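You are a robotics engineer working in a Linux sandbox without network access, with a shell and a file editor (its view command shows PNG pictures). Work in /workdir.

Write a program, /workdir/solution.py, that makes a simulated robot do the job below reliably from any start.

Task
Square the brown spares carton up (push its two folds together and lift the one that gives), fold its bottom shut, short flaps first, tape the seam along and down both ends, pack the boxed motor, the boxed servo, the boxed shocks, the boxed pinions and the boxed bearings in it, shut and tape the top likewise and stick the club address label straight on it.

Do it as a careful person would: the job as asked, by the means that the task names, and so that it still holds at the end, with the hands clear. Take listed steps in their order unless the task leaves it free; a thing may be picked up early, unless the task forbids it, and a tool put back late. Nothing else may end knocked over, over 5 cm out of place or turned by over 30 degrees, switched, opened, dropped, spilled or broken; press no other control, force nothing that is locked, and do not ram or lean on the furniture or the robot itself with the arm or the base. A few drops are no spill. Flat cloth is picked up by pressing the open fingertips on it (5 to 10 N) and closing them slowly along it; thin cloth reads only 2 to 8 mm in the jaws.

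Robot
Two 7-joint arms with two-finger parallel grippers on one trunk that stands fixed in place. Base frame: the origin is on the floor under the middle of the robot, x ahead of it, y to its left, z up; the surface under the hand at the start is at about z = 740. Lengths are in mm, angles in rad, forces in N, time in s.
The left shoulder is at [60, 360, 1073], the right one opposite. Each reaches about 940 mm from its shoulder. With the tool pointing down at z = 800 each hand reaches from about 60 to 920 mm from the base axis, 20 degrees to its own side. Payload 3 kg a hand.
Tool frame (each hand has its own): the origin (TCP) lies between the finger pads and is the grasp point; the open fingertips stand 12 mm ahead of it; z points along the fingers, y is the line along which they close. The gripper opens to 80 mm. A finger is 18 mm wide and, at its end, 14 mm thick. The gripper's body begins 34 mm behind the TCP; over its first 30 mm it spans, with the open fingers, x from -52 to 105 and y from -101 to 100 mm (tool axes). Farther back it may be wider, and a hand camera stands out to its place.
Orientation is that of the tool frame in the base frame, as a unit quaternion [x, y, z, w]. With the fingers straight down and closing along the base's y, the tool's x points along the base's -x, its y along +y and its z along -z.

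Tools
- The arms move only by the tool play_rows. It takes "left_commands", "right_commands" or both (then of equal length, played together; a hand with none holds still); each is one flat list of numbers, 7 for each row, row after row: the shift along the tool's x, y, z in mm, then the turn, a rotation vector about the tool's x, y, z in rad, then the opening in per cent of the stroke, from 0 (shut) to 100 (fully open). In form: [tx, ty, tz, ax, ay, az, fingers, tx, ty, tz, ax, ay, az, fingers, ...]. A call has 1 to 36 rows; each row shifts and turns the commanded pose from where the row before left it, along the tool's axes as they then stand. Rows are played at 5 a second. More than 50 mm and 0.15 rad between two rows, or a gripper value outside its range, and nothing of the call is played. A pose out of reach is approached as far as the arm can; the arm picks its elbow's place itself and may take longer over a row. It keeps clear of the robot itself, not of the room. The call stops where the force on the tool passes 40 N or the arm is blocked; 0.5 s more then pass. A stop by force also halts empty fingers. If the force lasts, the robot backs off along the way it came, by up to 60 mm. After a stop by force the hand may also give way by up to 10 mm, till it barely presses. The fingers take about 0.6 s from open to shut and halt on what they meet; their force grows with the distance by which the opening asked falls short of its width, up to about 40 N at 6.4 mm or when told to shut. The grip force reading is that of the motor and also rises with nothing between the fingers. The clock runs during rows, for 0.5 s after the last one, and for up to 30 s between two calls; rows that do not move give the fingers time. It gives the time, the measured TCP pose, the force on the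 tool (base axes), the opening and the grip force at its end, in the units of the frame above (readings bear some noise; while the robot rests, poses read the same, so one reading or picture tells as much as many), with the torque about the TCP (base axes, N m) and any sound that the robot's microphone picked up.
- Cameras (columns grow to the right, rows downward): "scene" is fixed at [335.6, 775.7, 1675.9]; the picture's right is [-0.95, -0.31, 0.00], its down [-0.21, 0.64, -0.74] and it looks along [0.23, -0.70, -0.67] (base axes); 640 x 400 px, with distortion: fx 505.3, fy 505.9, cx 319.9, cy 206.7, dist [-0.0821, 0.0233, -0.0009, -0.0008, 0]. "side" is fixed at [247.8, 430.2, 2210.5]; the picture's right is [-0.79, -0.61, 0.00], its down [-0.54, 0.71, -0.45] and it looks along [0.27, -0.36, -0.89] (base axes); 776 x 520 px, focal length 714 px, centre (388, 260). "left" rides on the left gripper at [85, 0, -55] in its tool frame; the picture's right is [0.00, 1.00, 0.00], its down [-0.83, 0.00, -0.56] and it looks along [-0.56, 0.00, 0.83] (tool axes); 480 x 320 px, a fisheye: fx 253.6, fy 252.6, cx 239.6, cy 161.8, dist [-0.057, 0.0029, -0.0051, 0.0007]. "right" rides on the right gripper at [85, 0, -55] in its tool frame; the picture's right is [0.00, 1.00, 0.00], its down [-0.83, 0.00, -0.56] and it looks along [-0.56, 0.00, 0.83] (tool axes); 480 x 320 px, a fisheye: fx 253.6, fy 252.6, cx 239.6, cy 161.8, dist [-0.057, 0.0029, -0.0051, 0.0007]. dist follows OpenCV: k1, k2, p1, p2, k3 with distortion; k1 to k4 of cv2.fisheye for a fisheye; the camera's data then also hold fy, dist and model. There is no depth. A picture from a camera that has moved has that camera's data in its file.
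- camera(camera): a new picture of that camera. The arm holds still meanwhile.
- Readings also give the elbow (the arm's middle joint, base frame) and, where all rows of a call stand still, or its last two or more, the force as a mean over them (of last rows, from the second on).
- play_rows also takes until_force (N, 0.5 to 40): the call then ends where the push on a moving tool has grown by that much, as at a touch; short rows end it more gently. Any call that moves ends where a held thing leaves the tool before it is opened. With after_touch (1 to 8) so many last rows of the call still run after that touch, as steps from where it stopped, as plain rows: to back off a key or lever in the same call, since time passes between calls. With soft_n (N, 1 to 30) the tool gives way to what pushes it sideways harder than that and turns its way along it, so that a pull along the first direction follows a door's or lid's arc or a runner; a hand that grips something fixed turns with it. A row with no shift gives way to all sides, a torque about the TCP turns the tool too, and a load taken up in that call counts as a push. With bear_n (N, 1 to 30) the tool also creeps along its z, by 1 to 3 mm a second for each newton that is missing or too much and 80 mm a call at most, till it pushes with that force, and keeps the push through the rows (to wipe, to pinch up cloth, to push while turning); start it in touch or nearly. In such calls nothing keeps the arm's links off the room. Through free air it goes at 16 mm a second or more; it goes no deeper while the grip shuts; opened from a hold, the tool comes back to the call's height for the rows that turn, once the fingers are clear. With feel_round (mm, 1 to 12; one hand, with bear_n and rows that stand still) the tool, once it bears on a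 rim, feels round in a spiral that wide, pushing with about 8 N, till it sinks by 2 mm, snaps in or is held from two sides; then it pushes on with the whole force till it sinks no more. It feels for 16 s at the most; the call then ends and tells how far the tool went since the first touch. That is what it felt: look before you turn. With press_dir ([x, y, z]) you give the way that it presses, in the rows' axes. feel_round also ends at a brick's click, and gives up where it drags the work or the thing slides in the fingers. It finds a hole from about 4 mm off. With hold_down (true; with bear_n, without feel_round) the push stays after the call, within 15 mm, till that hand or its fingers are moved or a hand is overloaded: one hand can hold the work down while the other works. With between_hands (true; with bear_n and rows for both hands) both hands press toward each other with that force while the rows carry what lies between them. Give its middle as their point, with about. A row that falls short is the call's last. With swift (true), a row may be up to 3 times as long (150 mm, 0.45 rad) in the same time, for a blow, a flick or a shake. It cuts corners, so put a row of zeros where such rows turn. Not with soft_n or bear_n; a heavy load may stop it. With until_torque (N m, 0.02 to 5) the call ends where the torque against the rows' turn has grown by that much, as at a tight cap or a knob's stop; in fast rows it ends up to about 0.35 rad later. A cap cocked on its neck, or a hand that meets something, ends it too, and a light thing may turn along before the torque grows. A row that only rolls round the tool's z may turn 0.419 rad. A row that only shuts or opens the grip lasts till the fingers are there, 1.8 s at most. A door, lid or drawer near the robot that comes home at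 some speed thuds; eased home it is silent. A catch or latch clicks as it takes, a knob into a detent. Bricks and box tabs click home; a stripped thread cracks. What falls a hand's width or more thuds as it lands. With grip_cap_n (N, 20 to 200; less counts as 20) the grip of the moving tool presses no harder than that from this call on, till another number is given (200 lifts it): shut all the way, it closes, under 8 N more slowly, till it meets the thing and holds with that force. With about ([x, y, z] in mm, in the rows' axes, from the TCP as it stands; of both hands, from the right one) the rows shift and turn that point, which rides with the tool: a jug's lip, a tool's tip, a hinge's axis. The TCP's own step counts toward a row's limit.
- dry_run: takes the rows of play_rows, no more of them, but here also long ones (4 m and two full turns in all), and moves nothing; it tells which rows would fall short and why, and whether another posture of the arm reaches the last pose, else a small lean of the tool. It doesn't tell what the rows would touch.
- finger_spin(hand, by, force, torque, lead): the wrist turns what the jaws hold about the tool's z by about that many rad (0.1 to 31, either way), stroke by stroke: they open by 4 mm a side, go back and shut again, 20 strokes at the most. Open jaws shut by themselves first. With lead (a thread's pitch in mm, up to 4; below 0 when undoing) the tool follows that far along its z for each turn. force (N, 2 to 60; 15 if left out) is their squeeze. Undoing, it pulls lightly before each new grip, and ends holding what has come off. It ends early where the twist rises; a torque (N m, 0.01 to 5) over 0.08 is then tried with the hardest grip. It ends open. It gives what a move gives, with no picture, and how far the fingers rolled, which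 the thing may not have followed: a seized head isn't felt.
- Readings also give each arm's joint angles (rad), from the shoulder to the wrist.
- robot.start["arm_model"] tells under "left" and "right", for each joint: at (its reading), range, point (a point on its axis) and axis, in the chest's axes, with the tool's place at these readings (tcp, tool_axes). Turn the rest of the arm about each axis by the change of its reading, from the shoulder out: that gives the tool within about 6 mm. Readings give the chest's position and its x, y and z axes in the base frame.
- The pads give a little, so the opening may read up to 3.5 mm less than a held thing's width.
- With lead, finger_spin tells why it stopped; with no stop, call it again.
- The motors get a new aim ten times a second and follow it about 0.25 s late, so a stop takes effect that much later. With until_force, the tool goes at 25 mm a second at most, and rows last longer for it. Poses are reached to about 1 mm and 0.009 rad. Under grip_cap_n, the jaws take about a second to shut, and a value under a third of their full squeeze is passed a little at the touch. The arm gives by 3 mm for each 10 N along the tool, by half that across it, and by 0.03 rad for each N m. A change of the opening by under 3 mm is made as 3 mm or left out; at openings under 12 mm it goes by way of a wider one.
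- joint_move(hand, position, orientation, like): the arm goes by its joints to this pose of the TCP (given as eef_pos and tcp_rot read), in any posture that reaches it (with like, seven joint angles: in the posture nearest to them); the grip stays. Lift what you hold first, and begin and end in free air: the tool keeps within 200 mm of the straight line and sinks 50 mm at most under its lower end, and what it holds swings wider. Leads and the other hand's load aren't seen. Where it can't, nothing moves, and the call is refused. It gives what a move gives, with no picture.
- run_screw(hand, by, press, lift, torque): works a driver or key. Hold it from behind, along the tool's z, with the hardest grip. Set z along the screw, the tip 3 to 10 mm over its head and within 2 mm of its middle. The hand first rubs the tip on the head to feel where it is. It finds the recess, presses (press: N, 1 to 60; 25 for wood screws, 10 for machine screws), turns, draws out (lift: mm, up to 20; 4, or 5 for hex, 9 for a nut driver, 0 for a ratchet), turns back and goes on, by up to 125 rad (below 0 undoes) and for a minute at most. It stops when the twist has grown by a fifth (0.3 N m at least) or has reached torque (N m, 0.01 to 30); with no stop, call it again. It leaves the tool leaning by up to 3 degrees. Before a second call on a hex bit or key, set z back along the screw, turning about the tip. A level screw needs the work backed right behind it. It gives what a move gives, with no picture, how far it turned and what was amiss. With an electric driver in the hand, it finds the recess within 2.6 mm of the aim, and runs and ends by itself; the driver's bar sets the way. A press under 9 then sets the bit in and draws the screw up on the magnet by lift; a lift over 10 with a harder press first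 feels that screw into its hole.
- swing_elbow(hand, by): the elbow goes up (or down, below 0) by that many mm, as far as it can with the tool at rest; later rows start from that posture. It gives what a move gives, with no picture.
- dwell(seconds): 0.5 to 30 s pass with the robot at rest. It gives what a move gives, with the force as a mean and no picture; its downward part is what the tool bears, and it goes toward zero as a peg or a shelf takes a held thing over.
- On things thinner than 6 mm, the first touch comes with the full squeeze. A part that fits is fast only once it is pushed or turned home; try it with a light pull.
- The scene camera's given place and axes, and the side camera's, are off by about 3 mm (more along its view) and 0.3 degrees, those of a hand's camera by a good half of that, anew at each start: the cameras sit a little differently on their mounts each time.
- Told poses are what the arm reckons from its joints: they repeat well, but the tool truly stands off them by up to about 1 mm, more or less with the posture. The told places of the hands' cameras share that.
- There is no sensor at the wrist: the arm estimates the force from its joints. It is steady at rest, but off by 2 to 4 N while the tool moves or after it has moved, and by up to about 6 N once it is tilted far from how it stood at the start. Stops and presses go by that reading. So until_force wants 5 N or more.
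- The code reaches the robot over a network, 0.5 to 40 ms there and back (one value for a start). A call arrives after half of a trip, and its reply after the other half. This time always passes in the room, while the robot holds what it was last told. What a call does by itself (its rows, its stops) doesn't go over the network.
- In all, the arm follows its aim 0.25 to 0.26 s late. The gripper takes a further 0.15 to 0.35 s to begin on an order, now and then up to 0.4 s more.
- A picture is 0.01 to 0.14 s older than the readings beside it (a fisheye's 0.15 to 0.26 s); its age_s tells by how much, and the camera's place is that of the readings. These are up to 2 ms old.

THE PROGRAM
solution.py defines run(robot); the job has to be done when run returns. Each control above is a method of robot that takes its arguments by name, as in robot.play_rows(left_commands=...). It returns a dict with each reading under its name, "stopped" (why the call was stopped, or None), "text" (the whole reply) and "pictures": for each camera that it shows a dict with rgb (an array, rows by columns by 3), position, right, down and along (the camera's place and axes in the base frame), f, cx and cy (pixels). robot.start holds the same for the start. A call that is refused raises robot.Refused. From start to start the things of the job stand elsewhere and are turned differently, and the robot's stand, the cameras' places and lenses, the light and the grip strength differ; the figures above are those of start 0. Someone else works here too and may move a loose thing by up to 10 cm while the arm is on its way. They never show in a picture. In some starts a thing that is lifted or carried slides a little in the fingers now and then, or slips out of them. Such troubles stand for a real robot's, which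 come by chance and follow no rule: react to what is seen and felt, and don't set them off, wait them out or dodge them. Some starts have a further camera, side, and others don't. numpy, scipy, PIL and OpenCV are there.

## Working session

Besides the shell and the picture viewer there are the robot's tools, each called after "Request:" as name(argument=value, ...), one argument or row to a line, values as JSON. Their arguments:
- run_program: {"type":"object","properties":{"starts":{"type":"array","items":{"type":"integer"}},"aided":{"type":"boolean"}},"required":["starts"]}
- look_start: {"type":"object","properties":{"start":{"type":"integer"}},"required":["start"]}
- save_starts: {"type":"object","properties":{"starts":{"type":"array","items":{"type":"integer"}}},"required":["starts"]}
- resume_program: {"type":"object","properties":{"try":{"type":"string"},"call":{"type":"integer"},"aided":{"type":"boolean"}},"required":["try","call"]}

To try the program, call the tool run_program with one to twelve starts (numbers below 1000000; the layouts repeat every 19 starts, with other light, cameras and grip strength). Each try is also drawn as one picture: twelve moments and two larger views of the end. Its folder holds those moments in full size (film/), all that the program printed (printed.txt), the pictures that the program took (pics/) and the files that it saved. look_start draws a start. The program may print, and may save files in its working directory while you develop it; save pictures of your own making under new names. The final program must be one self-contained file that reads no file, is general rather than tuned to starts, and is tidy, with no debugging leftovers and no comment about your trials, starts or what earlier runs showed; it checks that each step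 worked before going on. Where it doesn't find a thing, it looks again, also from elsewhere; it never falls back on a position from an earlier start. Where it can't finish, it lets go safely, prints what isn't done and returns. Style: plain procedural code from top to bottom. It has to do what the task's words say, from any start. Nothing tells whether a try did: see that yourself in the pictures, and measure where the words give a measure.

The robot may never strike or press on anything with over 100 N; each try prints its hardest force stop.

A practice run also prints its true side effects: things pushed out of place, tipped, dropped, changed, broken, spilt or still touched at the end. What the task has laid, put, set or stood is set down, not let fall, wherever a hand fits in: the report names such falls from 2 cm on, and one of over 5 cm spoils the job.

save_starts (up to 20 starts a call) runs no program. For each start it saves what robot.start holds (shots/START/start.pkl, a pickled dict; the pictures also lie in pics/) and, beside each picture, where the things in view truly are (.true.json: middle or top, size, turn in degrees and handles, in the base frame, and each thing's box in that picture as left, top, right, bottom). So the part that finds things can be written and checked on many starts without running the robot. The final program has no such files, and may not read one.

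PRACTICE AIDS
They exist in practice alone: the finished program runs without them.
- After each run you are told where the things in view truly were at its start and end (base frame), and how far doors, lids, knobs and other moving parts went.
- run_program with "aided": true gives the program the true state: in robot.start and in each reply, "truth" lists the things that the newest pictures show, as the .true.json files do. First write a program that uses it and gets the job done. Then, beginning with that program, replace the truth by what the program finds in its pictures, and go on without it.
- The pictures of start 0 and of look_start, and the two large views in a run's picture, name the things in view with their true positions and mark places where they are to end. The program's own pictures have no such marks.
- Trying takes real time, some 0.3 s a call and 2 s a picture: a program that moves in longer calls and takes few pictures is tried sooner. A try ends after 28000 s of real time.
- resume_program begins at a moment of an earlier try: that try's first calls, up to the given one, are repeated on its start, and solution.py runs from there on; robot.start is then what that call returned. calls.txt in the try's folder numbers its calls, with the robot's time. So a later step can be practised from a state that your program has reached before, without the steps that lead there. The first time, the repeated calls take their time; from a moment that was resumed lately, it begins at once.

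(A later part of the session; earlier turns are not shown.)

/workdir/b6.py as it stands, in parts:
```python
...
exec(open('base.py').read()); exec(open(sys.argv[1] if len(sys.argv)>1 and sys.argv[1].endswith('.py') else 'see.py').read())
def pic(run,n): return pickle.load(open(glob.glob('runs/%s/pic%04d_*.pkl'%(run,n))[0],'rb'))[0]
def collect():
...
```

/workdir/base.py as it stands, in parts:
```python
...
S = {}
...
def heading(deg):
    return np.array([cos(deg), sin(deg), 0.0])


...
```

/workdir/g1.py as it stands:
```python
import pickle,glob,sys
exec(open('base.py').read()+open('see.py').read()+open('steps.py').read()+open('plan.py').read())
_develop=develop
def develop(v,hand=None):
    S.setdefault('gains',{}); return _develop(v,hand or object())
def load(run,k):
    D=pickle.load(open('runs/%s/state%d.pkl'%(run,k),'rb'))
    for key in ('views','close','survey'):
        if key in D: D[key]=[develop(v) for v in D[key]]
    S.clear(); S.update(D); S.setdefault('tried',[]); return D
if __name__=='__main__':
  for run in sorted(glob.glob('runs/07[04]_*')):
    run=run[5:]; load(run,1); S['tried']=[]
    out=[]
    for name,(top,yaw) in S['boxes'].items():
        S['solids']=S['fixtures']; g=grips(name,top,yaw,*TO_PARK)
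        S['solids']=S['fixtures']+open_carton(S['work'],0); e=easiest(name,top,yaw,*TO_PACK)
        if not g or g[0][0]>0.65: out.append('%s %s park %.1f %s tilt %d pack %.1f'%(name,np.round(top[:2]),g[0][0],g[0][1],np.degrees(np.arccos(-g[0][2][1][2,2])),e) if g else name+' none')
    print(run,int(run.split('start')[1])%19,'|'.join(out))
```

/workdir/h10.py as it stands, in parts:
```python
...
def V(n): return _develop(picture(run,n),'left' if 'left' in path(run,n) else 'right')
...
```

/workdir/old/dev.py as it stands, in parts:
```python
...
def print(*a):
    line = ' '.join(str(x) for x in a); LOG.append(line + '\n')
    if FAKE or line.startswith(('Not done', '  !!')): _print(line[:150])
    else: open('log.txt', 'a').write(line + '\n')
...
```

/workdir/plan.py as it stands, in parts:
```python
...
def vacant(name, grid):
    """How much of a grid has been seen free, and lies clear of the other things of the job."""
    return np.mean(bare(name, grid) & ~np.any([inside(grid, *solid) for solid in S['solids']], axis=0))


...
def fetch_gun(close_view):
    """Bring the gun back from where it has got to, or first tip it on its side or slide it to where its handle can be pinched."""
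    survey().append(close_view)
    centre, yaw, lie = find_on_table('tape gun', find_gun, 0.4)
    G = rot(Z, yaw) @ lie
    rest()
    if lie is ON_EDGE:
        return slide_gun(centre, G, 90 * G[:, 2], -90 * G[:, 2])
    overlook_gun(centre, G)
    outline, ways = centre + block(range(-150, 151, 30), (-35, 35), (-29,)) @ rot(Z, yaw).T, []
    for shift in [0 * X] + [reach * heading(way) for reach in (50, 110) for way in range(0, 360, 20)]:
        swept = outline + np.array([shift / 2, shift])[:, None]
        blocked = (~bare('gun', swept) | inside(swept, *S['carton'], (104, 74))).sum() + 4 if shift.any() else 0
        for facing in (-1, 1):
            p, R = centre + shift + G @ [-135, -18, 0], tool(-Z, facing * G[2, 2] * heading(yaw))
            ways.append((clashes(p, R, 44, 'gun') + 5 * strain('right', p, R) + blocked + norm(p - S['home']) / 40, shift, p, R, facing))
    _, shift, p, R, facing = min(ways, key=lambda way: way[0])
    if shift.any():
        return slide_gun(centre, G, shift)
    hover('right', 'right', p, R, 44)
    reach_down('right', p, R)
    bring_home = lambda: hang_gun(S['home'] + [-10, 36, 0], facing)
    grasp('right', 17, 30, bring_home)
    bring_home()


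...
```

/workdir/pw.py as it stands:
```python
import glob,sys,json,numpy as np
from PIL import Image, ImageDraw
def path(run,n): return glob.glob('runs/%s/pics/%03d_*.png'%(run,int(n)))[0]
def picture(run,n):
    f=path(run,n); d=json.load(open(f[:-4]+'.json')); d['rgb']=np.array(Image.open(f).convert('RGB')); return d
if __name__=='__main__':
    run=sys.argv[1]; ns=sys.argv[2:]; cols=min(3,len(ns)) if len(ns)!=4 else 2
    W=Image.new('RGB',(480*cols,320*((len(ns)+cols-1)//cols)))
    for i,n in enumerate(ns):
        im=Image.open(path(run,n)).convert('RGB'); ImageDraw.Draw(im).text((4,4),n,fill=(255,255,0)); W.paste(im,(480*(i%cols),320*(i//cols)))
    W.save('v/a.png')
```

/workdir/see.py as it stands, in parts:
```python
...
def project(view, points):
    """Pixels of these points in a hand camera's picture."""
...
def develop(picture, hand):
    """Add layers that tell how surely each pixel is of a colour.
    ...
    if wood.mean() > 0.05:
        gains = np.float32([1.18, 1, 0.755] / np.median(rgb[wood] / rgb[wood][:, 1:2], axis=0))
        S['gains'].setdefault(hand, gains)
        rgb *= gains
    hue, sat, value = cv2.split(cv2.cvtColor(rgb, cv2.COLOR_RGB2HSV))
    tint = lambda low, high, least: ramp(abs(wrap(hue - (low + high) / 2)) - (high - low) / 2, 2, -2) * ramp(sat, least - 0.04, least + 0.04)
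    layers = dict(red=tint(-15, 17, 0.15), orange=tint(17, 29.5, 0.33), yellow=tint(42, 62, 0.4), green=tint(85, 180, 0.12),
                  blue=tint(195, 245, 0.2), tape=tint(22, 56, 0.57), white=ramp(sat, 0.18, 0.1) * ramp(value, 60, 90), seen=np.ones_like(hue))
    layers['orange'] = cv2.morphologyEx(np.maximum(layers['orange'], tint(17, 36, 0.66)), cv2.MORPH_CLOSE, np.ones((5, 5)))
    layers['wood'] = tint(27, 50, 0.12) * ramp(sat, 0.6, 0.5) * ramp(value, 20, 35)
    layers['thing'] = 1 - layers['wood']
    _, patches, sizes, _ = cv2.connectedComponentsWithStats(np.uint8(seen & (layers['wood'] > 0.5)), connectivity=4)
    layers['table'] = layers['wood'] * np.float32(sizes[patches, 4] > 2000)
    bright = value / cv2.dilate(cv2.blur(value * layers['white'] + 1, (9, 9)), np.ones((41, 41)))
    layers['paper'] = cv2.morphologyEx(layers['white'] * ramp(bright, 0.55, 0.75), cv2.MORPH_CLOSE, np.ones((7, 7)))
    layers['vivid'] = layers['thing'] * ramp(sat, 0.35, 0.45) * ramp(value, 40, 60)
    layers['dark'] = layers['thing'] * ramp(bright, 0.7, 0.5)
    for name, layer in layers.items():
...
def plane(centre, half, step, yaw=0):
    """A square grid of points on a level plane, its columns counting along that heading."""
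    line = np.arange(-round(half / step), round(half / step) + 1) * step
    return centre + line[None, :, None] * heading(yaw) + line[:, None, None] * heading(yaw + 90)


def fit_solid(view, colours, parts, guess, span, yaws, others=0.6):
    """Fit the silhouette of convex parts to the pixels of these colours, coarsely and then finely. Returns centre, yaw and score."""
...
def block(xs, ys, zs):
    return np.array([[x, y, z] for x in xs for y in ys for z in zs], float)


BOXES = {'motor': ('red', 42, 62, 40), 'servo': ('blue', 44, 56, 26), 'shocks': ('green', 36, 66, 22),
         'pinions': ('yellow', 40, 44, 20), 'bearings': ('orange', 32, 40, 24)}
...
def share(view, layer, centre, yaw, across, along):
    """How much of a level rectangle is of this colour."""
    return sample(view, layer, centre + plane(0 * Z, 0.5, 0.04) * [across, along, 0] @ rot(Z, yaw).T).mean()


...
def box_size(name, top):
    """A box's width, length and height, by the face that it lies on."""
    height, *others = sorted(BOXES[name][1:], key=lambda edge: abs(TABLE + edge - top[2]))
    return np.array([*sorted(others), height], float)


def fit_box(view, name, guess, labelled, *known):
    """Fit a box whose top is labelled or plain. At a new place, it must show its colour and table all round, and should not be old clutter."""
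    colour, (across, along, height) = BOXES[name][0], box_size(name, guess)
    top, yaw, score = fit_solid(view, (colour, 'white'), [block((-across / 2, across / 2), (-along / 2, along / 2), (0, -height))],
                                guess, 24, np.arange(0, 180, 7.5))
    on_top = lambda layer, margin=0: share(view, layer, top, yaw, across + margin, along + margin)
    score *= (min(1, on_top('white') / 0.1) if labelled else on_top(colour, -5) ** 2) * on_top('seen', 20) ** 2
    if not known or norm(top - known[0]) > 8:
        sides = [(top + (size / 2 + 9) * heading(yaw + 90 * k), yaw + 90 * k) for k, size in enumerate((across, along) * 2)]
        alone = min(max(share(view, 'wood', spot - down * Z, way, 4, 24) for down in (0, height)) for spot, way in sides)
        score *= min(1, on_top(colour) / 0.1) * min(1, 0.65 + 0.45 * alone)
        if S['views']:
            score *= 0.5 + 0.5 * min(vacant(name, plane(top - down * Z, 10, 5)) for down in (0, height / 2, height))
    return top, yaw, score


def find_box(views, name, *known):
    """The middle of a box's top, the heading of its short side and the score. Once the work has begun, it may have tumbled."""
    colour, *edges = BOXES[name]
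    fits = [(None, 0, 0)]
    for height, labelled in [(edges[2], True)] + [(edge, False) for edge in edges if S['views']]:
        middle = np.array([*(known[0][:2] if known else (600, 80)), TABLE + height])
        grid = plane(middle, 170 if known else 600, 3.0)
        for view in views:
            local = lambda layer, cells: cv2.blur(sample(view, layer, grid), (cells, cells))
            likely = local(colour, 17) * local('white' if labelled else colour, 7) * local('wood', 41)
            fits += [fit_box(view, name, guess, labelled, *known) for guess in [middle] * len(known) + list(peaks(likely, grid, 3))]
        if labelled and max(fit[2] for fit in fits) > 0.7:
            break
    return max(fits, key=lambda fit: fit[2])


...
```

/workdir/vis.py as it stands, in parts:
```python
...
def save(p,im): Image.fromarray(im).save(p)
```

```bash
cd /workdir; python3 - <<'E'
s=open('plan.py').read()
s=s.replace("""    for shift in [0 * X] + [reach * heading(way) for reach in (50, 110) for way in range(0, 360, 20)]:
""","""    slides = sum(norm(tried[0] - centre) < 80 for _, tried in S['tried'])
    for shift in [0 * X] + [reach * heading(way) for reach in (50, 110) for way in range(0, 360, 20)]:
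""")
s=s.replace("(104, 74))).sum() + 4 if shift.any() else 0","(104, 74))).sum() + 4 + 2 * slides if shift.any() else 0")
open('plan.py','w').write(s)
E
cat > h13.py <<'E'
import pickle,glob,sys
from pw import picture,path
def env(see):
    g={}; exec(open('base.py').read()+open(see).read()+open('steps.py').read()+open('plan.py').read(),g); g['cv2'].setNumThreads(1); return g
import numpy as np
A,B=env('see_v103.py'),env('see.py')
runs=(sorted(glob.glob('runs/10[126]_start*'))+sorted(glob.glob('runs/09[0129]_start*')))[int(sys.argv[1])::2]
for run in runs:
    try:
        if run[5]=='1':
            ns=sorted(int(f.split('/')[-1].split('_')[0]) for f in glob.glob('%s/pics/*.png'%run) if ('left' in f or 'right' in f) and not '/000' in f)[:4]
            pics=[picture(run[5:],n) for n in ns]
        else: pics=[pickle.load(open(glob.glob('%s/pic%04d_*.pkl'%(run,n))[0],'rb'))[0] for n in (4,5,8,9)]
    except IndexError: continue
    out=[]
    for g in (A,B):
        g['S'].update(gains={},views=[])
        views=[g['develop'](p,h) for p,h in zip(pics,('left','right')*2)]
        f=g['find_box'](views,'bearings'); out.append('%s %3d %.2f'%(np.round(f[0]),f[1],f[2]))
    print(run[5:],' | '.join(out),flush=True)
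E
python3 h13.py 0 > o0.txt & python3 h13.py 1 > o1.txt; wait; cat o0.txt o1.txt
```

```text
101_start209 [501. 118. 764.] 172 0.69 | [501. 118. 764.] 172 0.69
101_start211 [774.  88. 764.]  30 0.64 | [774.  87. 764.]  30 0.64
101_start213 [466. -45. 764.] 156 0.70 | [466. -45. 764.] 156 0.71
102_start213 [466. -45. 764.] 156 0.70 | [466. -45. 764.] 156 0.71
102_start216 [798. -33. 764.]  85 0.68 | [798. -33. 764.]  83 0.64
102_start218 [703.  -8. 764.]  99 0.67 | [703.  -9. 764.] 102 0.64
106_start219 [832. -18. 764.]  75 0.69 | [833. -17. 764.]  67 0.67
106_start5019 [758. 107. 764.]  17 0.72 | [758. 107. 764.]  17 0.67
106_start5034 [827. -34. 764.] 159 0.65 | [827. -34. 764.] 155 0.65
090_start152 [500. 125. 764.] 175 0.78 | [500. 125. 764.] 170 0.79
090_start168 [647.  79. 764.] 106 0.67 | [647.  79. 764.] 106 0.67
090_start170 [833. -40. 764.] 150 0.65 | [833. -41. 764.] 150 0.66
090_start172 [701.  86. 764.]  64 0.71 | [701.  86. 764.]  61 0.73
090_start174 [761. 110. 764.]  14 0.68 | [762. 110. 764.]  18 0.67
090_start176 [408.  23. 764.]  33 0.66 | [408.  23. 764.]  33 0.68
091_start178 [799. -33. 764.]  81 0.73 | [799. -33. 764.]  81 0.71
091_start180 [705. -10. 764.] 102 0.69 | [704.  -9. 764.]  96 0.68
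091_start182 [ 804. -110.  764.]  23 0.45 | [629. 666. 764.]  98 0.46
091_start184 [506. 162. 764.]   7 0.70 | [506. 162. 764.]   9 0.70
091_start186 [ 708. -174.  764.]  42 0.71 | [ 708. -173.  764.]  42 0.71
091_start188 [814.  31. 764.]  85 0.66 | [814.  31. 764.]  85 0.65
092_start182 [ 806. -107.  764.] 120 0.54 | [629. 666. 764.]  98 0.52
092_start185 [ 761. -119.  764.]  -7 0.59 | [ 760. -119.  764.] 172 0.53
092_start198 [755. -64. 764.] 100 0.59 | [755. -64. 764.] 100 0.58
092_start200 [828. -18. 764.]  74 0.69 | [829. -13. 764.]  71 0.70
092_start202 [706.  74. 764.]  40 0.70 | [706.  74. 764.]  38 0.70
092_start220 [ 804. -108.  764.]  15 0.41 | [ 885. -435.  764.]  83 0.56
099_start191 [705.  95. 764.]  57 0.66 | [705.  95. 764.]  57 0.65
099_start193 [760. 109. 764.]  20 0.65 | [755. 114. 764.]  13 0.63
099_start195 [416.  15. 764.]  32 0.63 | [416.  15. 764.]  32 0.64
099_start197 [801. -33. 764.]  80 0.67 | [801. -32. 764.]  80 0.68
099_start207 [815.  28. 764.]  86 0.74 | [815.  28. 764.]  87 0.72
101_start210 [704.  91. 764.]  61 0.70 | [704.  91. 764.]  61 0.72
101_start212 [759. 104. 764.]  19 0.66 | [759. 102. 764.]  20 0.59
101_start214 [410.  20. 764.]  35 0.74 | [409.  23. 764.]  35 0.75
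102_start215 [638.  67. 764.]  89 0.76 | [638.  67. 764.]  89 0.76
102_start217 [762. -77. 764.] 105 0.68 | [762. -77. 764.] 105 0.68
102_start219 [833. -18. 764.]  75 0.69 | [834. -17. 764.]  67 0.68
106_start5006 [708.  -6. 764.]  90 0.72 | [708.  -6. 764.]  90 0.73
106_start5025 [705. -10. 764.]  98 0.71 | [705. -10. 764.]  98 0.71
106_start5049 [ 756. -117.  764.]  -3 0.62 | [ 756. -117.  764.]  -3 0.61
090_start167 [ 704. -176.  764.]  42 0.70 | [ 704. -175.  764.]  42 0.71
090_start169 [815.  34. 764.]  89 0.65 | [814.  35. 764.]  91 0.64
090_start171 [500. 119. 764.] 173 0.58 | [500. 119. 764.] 173 0.59
090_start173 [778.  81. 764.]  35 0.62 | [778.  81. 764.]  35 0.62
090_start175 [470. -47. 764.] 161 0.69 | [470. -47. 764.] 161 0.70
090_start177 [637.  71. 764.]  79 0.71 | [637.  70. 764.]  76 0.71
091_start179 [761. -75. 764.] 100 0.64 | [761. -75. 764.] 100 0.64
091_start181 [832. -20. 764.]  69 0.66 | [832. -20. 764.]  69 0.61
091_start183 [712.  74. 764.]  37 0.75 | [712.  74. 764.]  37 0.77
091_start185 [ 761. -120.  764.]  -4 0.61 | [ 760. -120.  764.]  -4 0.54
091_start187 [649.  77. 764.] 105 0.65 | [648.  78. 764.] 106 0.62
091_start189 [832. -42. 764.] 150 0.70 | [832. -42. 764.] 150 0.72
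092_start183 [711.  73. 764.]  37 0.74 | [711.  73. 764.]  37 0.76
092_start190 [500. 120. 764.]  -7 0.64 | [500. 120. 764.]  -7 0.65
092_start199 [702. -15. 764.]  99 0.69 | [702. -15. 764.]  99 0.68
092_start201 [ 814. -107.  764.] 120 0.60 | [ 812. -105.  764.] 126 0.55
092_start204 [ 753. -111.  764.] 171 0.66 | [ 754. -111.  764.] 167 0.65
092_start223 [ 756. -120.  764.]   2 0.68 | [ 757. -120.  764.]   2 0.66
099_start192 [774.  90. 764.]  30 0.61 | [775.  90. 764.]  30 0.60
099_start194 [473. -50. 764.] 160 0.64 | [465. -48. 764.] 155 0.65
099_start196 [640.  73. 764.]  88 0.67 | [640.  73. 764.]  88 0.67
099_start203 [504. 161. 764.]   9 0.73 | [505. 161. 764.]  10 0.74
099_start206 [652.  80. 764.] 107 0.72 | [653.  81. 764.] 112 0.73
099_start208 [834. -41. 764.] 150 0.61 | [834. -40. 764.] 150 0.60
```

```bash
cd /workdir; python3 - <<'E'
s=open('see.py').read()
s=s.replace("""    layers['orange'] = cv2.morphologyEx(np.maximum(layers['orange'], tint(17, 36, 0.66)), cv2.MORPH_CLOSE, np.ones((5, 5)))
""","""    for colour, *_ in BOXES.values():
        deep = tint(17, 36, 0.66) * (colour == 'orange')
        layers['plain ' + colour] = cv2.morphologyEx(np.maximum(layers[colour], deep), cv2.MORPH_CLOSE, np.ones((5, 5)))
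""")
s=s.replace("""    colour, (across, along, height) = BOXES[name][0], box_size(name, guess)
""","""    colour, (across, along, height) = 'plain ' * (not labelled) + BOXES[name][0], box_size(name, guess)
""")
s=s.replace("""            score *= 0.5 + 0.5 * min(vacant(name, plane(top - down * Z, 10, 5)) for down in (0, height / 2, height))
""","""            free = min(vacant(name, plane(top - down * Z, 10, 5)) for down in (0, height / 2, height))
            score *= 1 - (1 - free) * (0.2 if labelled else 0.5)
""")
s=s.replace("local('white' if labelled else colour, 7)","local('white' if labelled else 'plain ' + colour, 7)")
open('see.py','w').write(s)
E
python3 h10.py 106_start5006 583,584,587,588 600,601,604,605 622,623,627,628 > o1.txt &
cat > h14.py <<'E'
from g1 import *
from PIL import Image
rows=[]
for run in ('091_start182','092_start220','092_start201'):
    S.update(gains={},views=[]); tiles=[]
    for n,h in zip((4,5,8,9),('left','right')*2):
        v=develop(pickle.load(open(glob.glob('runs/%s/pic%04d_*.pkl'%(run,n))[0],'rb'))[0],h)
        true=np.array([807,-108,764.]); c=project(v,true[None])[0].astype(int)
        x0,y0=np.clip(c[0]-30,0,420),np.clip(c[1]-30,0,260)
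        cut=lambda a: cv2.resize(np.ascontiguousarray(a[y0:y0+60,x0:x0+60]),(180,180),interpolation=cv2.INTER_NEAREST)
        tiles+= [cut(np.uint8(np.clip(np.exp(v['light'])-10,0,255))),cut(np.uint8(255*np.dstack([v['orange'],v['wood']*0.5,v['white']])))]
        t,y,s=fit_box(v,'bearings',true,True); raw=fit_solid(v,('orange','white'),[block((-16,16),(-20,20),(0,-24))],true,24,np.arange(0,180,7.5))[2]
        print(run,n,np.round(t),round(y),'%.2f raw %.2f'%(s,raw),'white %.2f orange %.2f'%(share(v,'white',t,y,32,40),share(v,'orange',t,y,32,40)))
    rows.append(np.hstack(tiles))
Image.fromarray(np.vstack(rows)).save('v/a.png')
E
python3 h14.py; wait; cat o1.txt
```

```text
091_start182 4 [ 792. -105.  764.] 32 0.00 raw 0.30 white 0.00 orange 0.30
091_start182 5 [ 788. -119.  764.] 142 0.00 raw 0.15 white 0.00 orange 0.19
091_start182 8 [ 787. -138.  764.] 115 0.00 raw 0.02 white 0.00 orange 0.02
091_start182 9 [ 804. -111.  764.] 22 0.43 raw 0.57 white 0.28 orange 0.55
092_start220 4 [ 795. -104.  764.] 33 0.00 raw 0.31 white 0.00 orange 0.30
092_start220 5 [ 782. -116.  764.] 144 0.00 raw 0.21 white 0.00 orange 0.25
092_start220 8 [ 778. -141.  764.] 88 0.00 raw 0.01 white 0.00 orange 0.01
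092_start220 9 [ 804. -108.  764.] 17 0.40 raw 0.59 white 0.30 orange 0.52
092_start201 4 [ 792. -112.  764.] 31 0.00 raw 0.35 white 0.00 orange 0.33
092_start201 5 [ 787. -110.  764.] 151 0.00 raw 0.11 white 0.00 orange 0.15
092_start201 8 [ 786. -132.  764.] 65 0.00 raw 0.00 white 0.00 orange 0.00
092_start201 9 [ 813. -107.  764.] 120 0.60 raw 0.60 white 0.35 orange 0.45
motor [613.   9. 780.] 113 0.87
servo [681.  89. 766.] 108 0.85
shocks [429.  20. 762.] 96 0.89
pinions [792. -49. 760.] 163 0.72
bearings [708.  -6. 764.] 90 0.72
583,584,587,588 motor [ 553. -212.  780.] 87 0.46 3.6s
583,584,587,588 servo [598. 148. 766.] 59 0.36 2.6s
583,584,587,588 shocks [ 557. -133.  762.] 85 0.52 2.5s
583,584,587,588 pinions [ 544. -186.  760.] 78 0.34 2.3s
583,584,587,588 bearings [404. 243. 764.] 4 0.66 2.6s
600,601,604,605 motor [ 558. -151.  780.] 82 0.49 3.7s
600,601,604,605 servo [642. 146. 766.] 122 0.29 2.6s
600,601,604,605 shocks [ 561. -208.  762.] 88 0.41 2.4s
600,601,604,605 pinions [ 577. -246.  760.] 128 0.38 2.5s
600,601,604,605 bearings [768. 220. 764.] 90 0.57 2.6s
622,623,627,628 motor [ 552. -213.  780.] 88 0.45 3.7s
622,623,627,628 servo [653. 147. 766.] 58 0.35 2.7s
622,623,627,628 shocks [ 547. -193.  762.] 92 0.50 2.6s
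622,623,627,628 pinions [ 538. -215.  760.] 88 0.33 2.5s
622,623,627,628 bearings [404. 243. 764.] 2 0.61 2.6s
```

View /workdir/v/a.png

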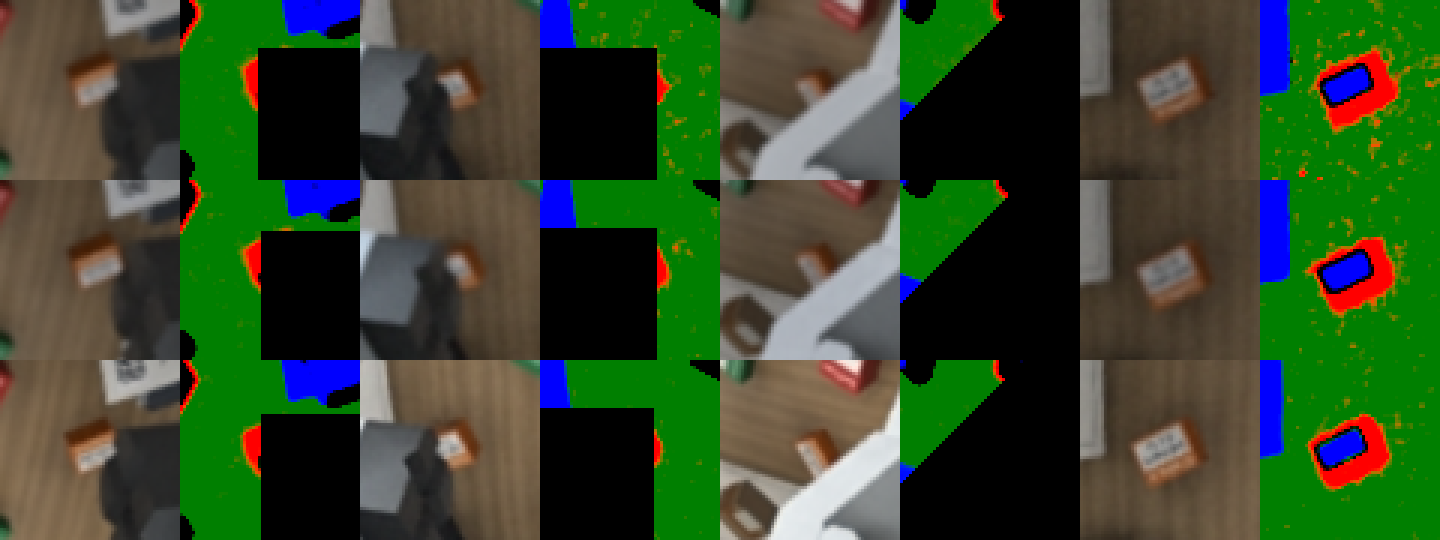

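```bash
cd /workdir; cat >> h10.py <<'E'
import os
for item in os.environ.get('CLOSE','').split():
    n,name,x,y,z=item.split(','); S['boxes']={name:(np.array([x,y,z],float),0)}; S['survey']=[]
    f=find_box([V(int(n))],name,S['boxes'][name][0]); print('close',n,name,np.round(f[0]),round(f[1]),'%.2f'%f[2])
E
CLOSE="578,bearings,407,240,764 578,bearings,450,280,764 617,bearings,768,220,764" python3 h10.py 106_start5006 | tail -3 > o1.txt &
python3 h10.py 101_start213 461,462,465,466 500,501,504,505; wait; cat o1.txt; python3 pw.py 101_start213 437 456 495 461 465 527
```

```text
motor [720.  95. 780.] 18 0.83
servo [507. 135. 766.] 169 0.80
shocks [ 742. -135.  762.] 162 0.88
pinions [618. -54. 760.] 41 0.71
bearings [466. -45. 764.] 157 0.70
461,462,465,466 motor [491.  73. 780.] 62 0.86 3.9s
461,462,465,466 servo [457. 233. 766.] 43 0.76 0.8s
461,462,465,466 shocks [358. 153. 762.] -2 0.88 0.5s
461,462,465,466 pinions [428. 161. 760.] 92 0.75 0.5s
461,462,465,466 bearings [367.  77. 764.] 2 0.69 2.7s
500,501,504,505 motor [491.  73. 780.] 62 0.86 3.7s
500,501,504,505 servo [457. 233. 766.] 43 0.75 0.8s
500,501,504,505 shocks [358. 152. 762.] -1 0.88 0.4s
500,501,504,505 pinions [425. 160. 760.] 180 0.73 0.5s
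500,501,504,505 bearings [368.  76. 764.] -2 0.71 0.7s
close 578 bearings [411. 242. 772.] 1 0.90
close 578 bearings [411. 242. 772.] 1 0.90
close 617 bearings [782. 157. 764.] -1 0.00
```

View /workdir/v/a.png

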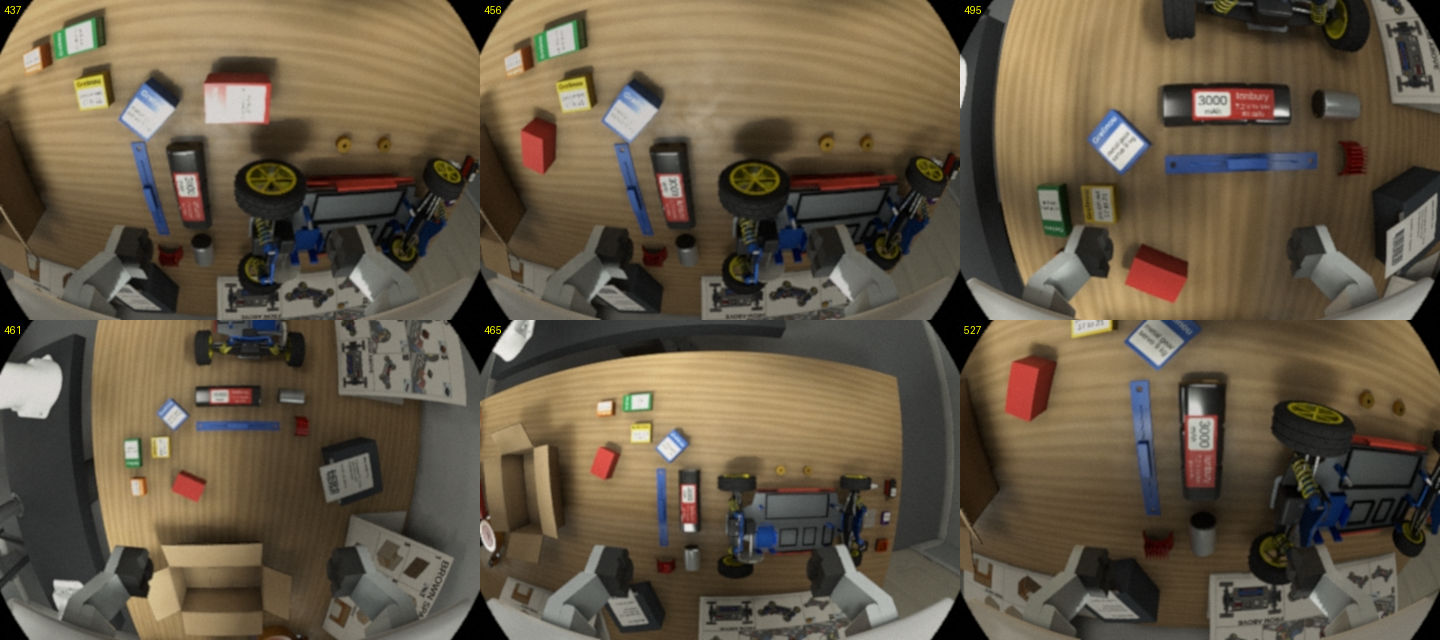

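```bash
cd /workdir; cat base.py see.py steps.py plan.py > solution.py; mkdir -p old/v107; cp base.py see.py steps.py plan.py solution.py old/v107/; python3 -m pyflakes solution.py 2>&1 | head; awk 'length>150{print FILENAME": "FNR": "length}' solution.py; python3 -c "import solution"; diff old/v103/see.py see.py; diff old/v103/plan.py plan.py
```

```text
python3.13: No module named pyflakes
solution.py: 253: 151
solution.py: 486: 153
43a44,46
>     for colour, *_ in BOXES.values():
>         deep = tint(17, 36, 0.66) * (colour == 'orange')
>         layers['plain ' + colour] = cv2.morphologyEx(np.maximum(layers[colour], deep), cv2.MORPH_CLOSE, np.ones((5, 5)))
122,123c125,126
<     """Fit a box whose top is labelled, or plain and then judged more strictly. At a new place, it must show its colour and table all round."""
<     colour, (across, along, height) = BOXES[name][0], box_size(name, guess)
---
>     """Fit a box whose top is labelled or plain. At a new place, it must show its colour and table all round, and should not be old clutter."""
>     colour, (across, along, height) = 'plain ' * (not labelled) + BOXES[name][0], box_size(name, guess)
132c135,138
<     return top, yaw, score if labelled else max(0, score) ** 2
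---
>         if S['views']:
>             free = min(vacant(name, plane(top - down * Z, 10, 5)) for down in (0, height / 2, height))
>             score *= 1 - (1 - free) * (0.2 if labelled else 0.5)
>     return top, yaw, score
136c142
<     """The middle of a box's top, the heading of its short side and the score. If its label does not show, it may have tumbled."""
---
>     """The middle of a box's top, the heading of its short side and the score. Once the work has begun, it may have tumbled."""
139c145
<     for height, labelled in [(edges[2], True)] + [(edge, False) for edge in edges]:
---
>     for height, labelled in [(edges[2], True)] + [(edge, False) for edge in edges if S['views']]:
144c150
<             likely = local(colour, 17) * local('white' if labelled else colour, 7) * local('wood', 41)
---
>             likely = local(colour, 17) * local('white' if labelled else 'plain ' + colour, 7) * local('wood', 41)
260a261,265
> def vacant(name, grid):
>     """How much of a grid has been seen free, and lies clear of the other things of the job."""
>     return np.mean(bare(name, grid) & ~np.any([inside(grid, *solid) for solid in S['solids']], axis=0))
> 
> 
444a450
>     slides = sum(norm(tried[0] - centre) < 80 for _, tried in S['tried'])
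447c453
<         blocked = (~bare('gun', swept) | inside(swept, *S['carton'], (104, 74))).sum() + 4 if shift.any() else 0
---
>         blocked = (~bare('gun', swept) | inside(swept, *S['carton'], (104, 74))).sum() + 4 + 2 * slides if shift.any() else 0
573c579
<     S.update(work=np.array([558, -100, 0]), parked=[], tried=[], gains={})
---
>     S.update(work=np.array([558, -100, 0]), parked=[], tried=[], views=[], gains={})
```

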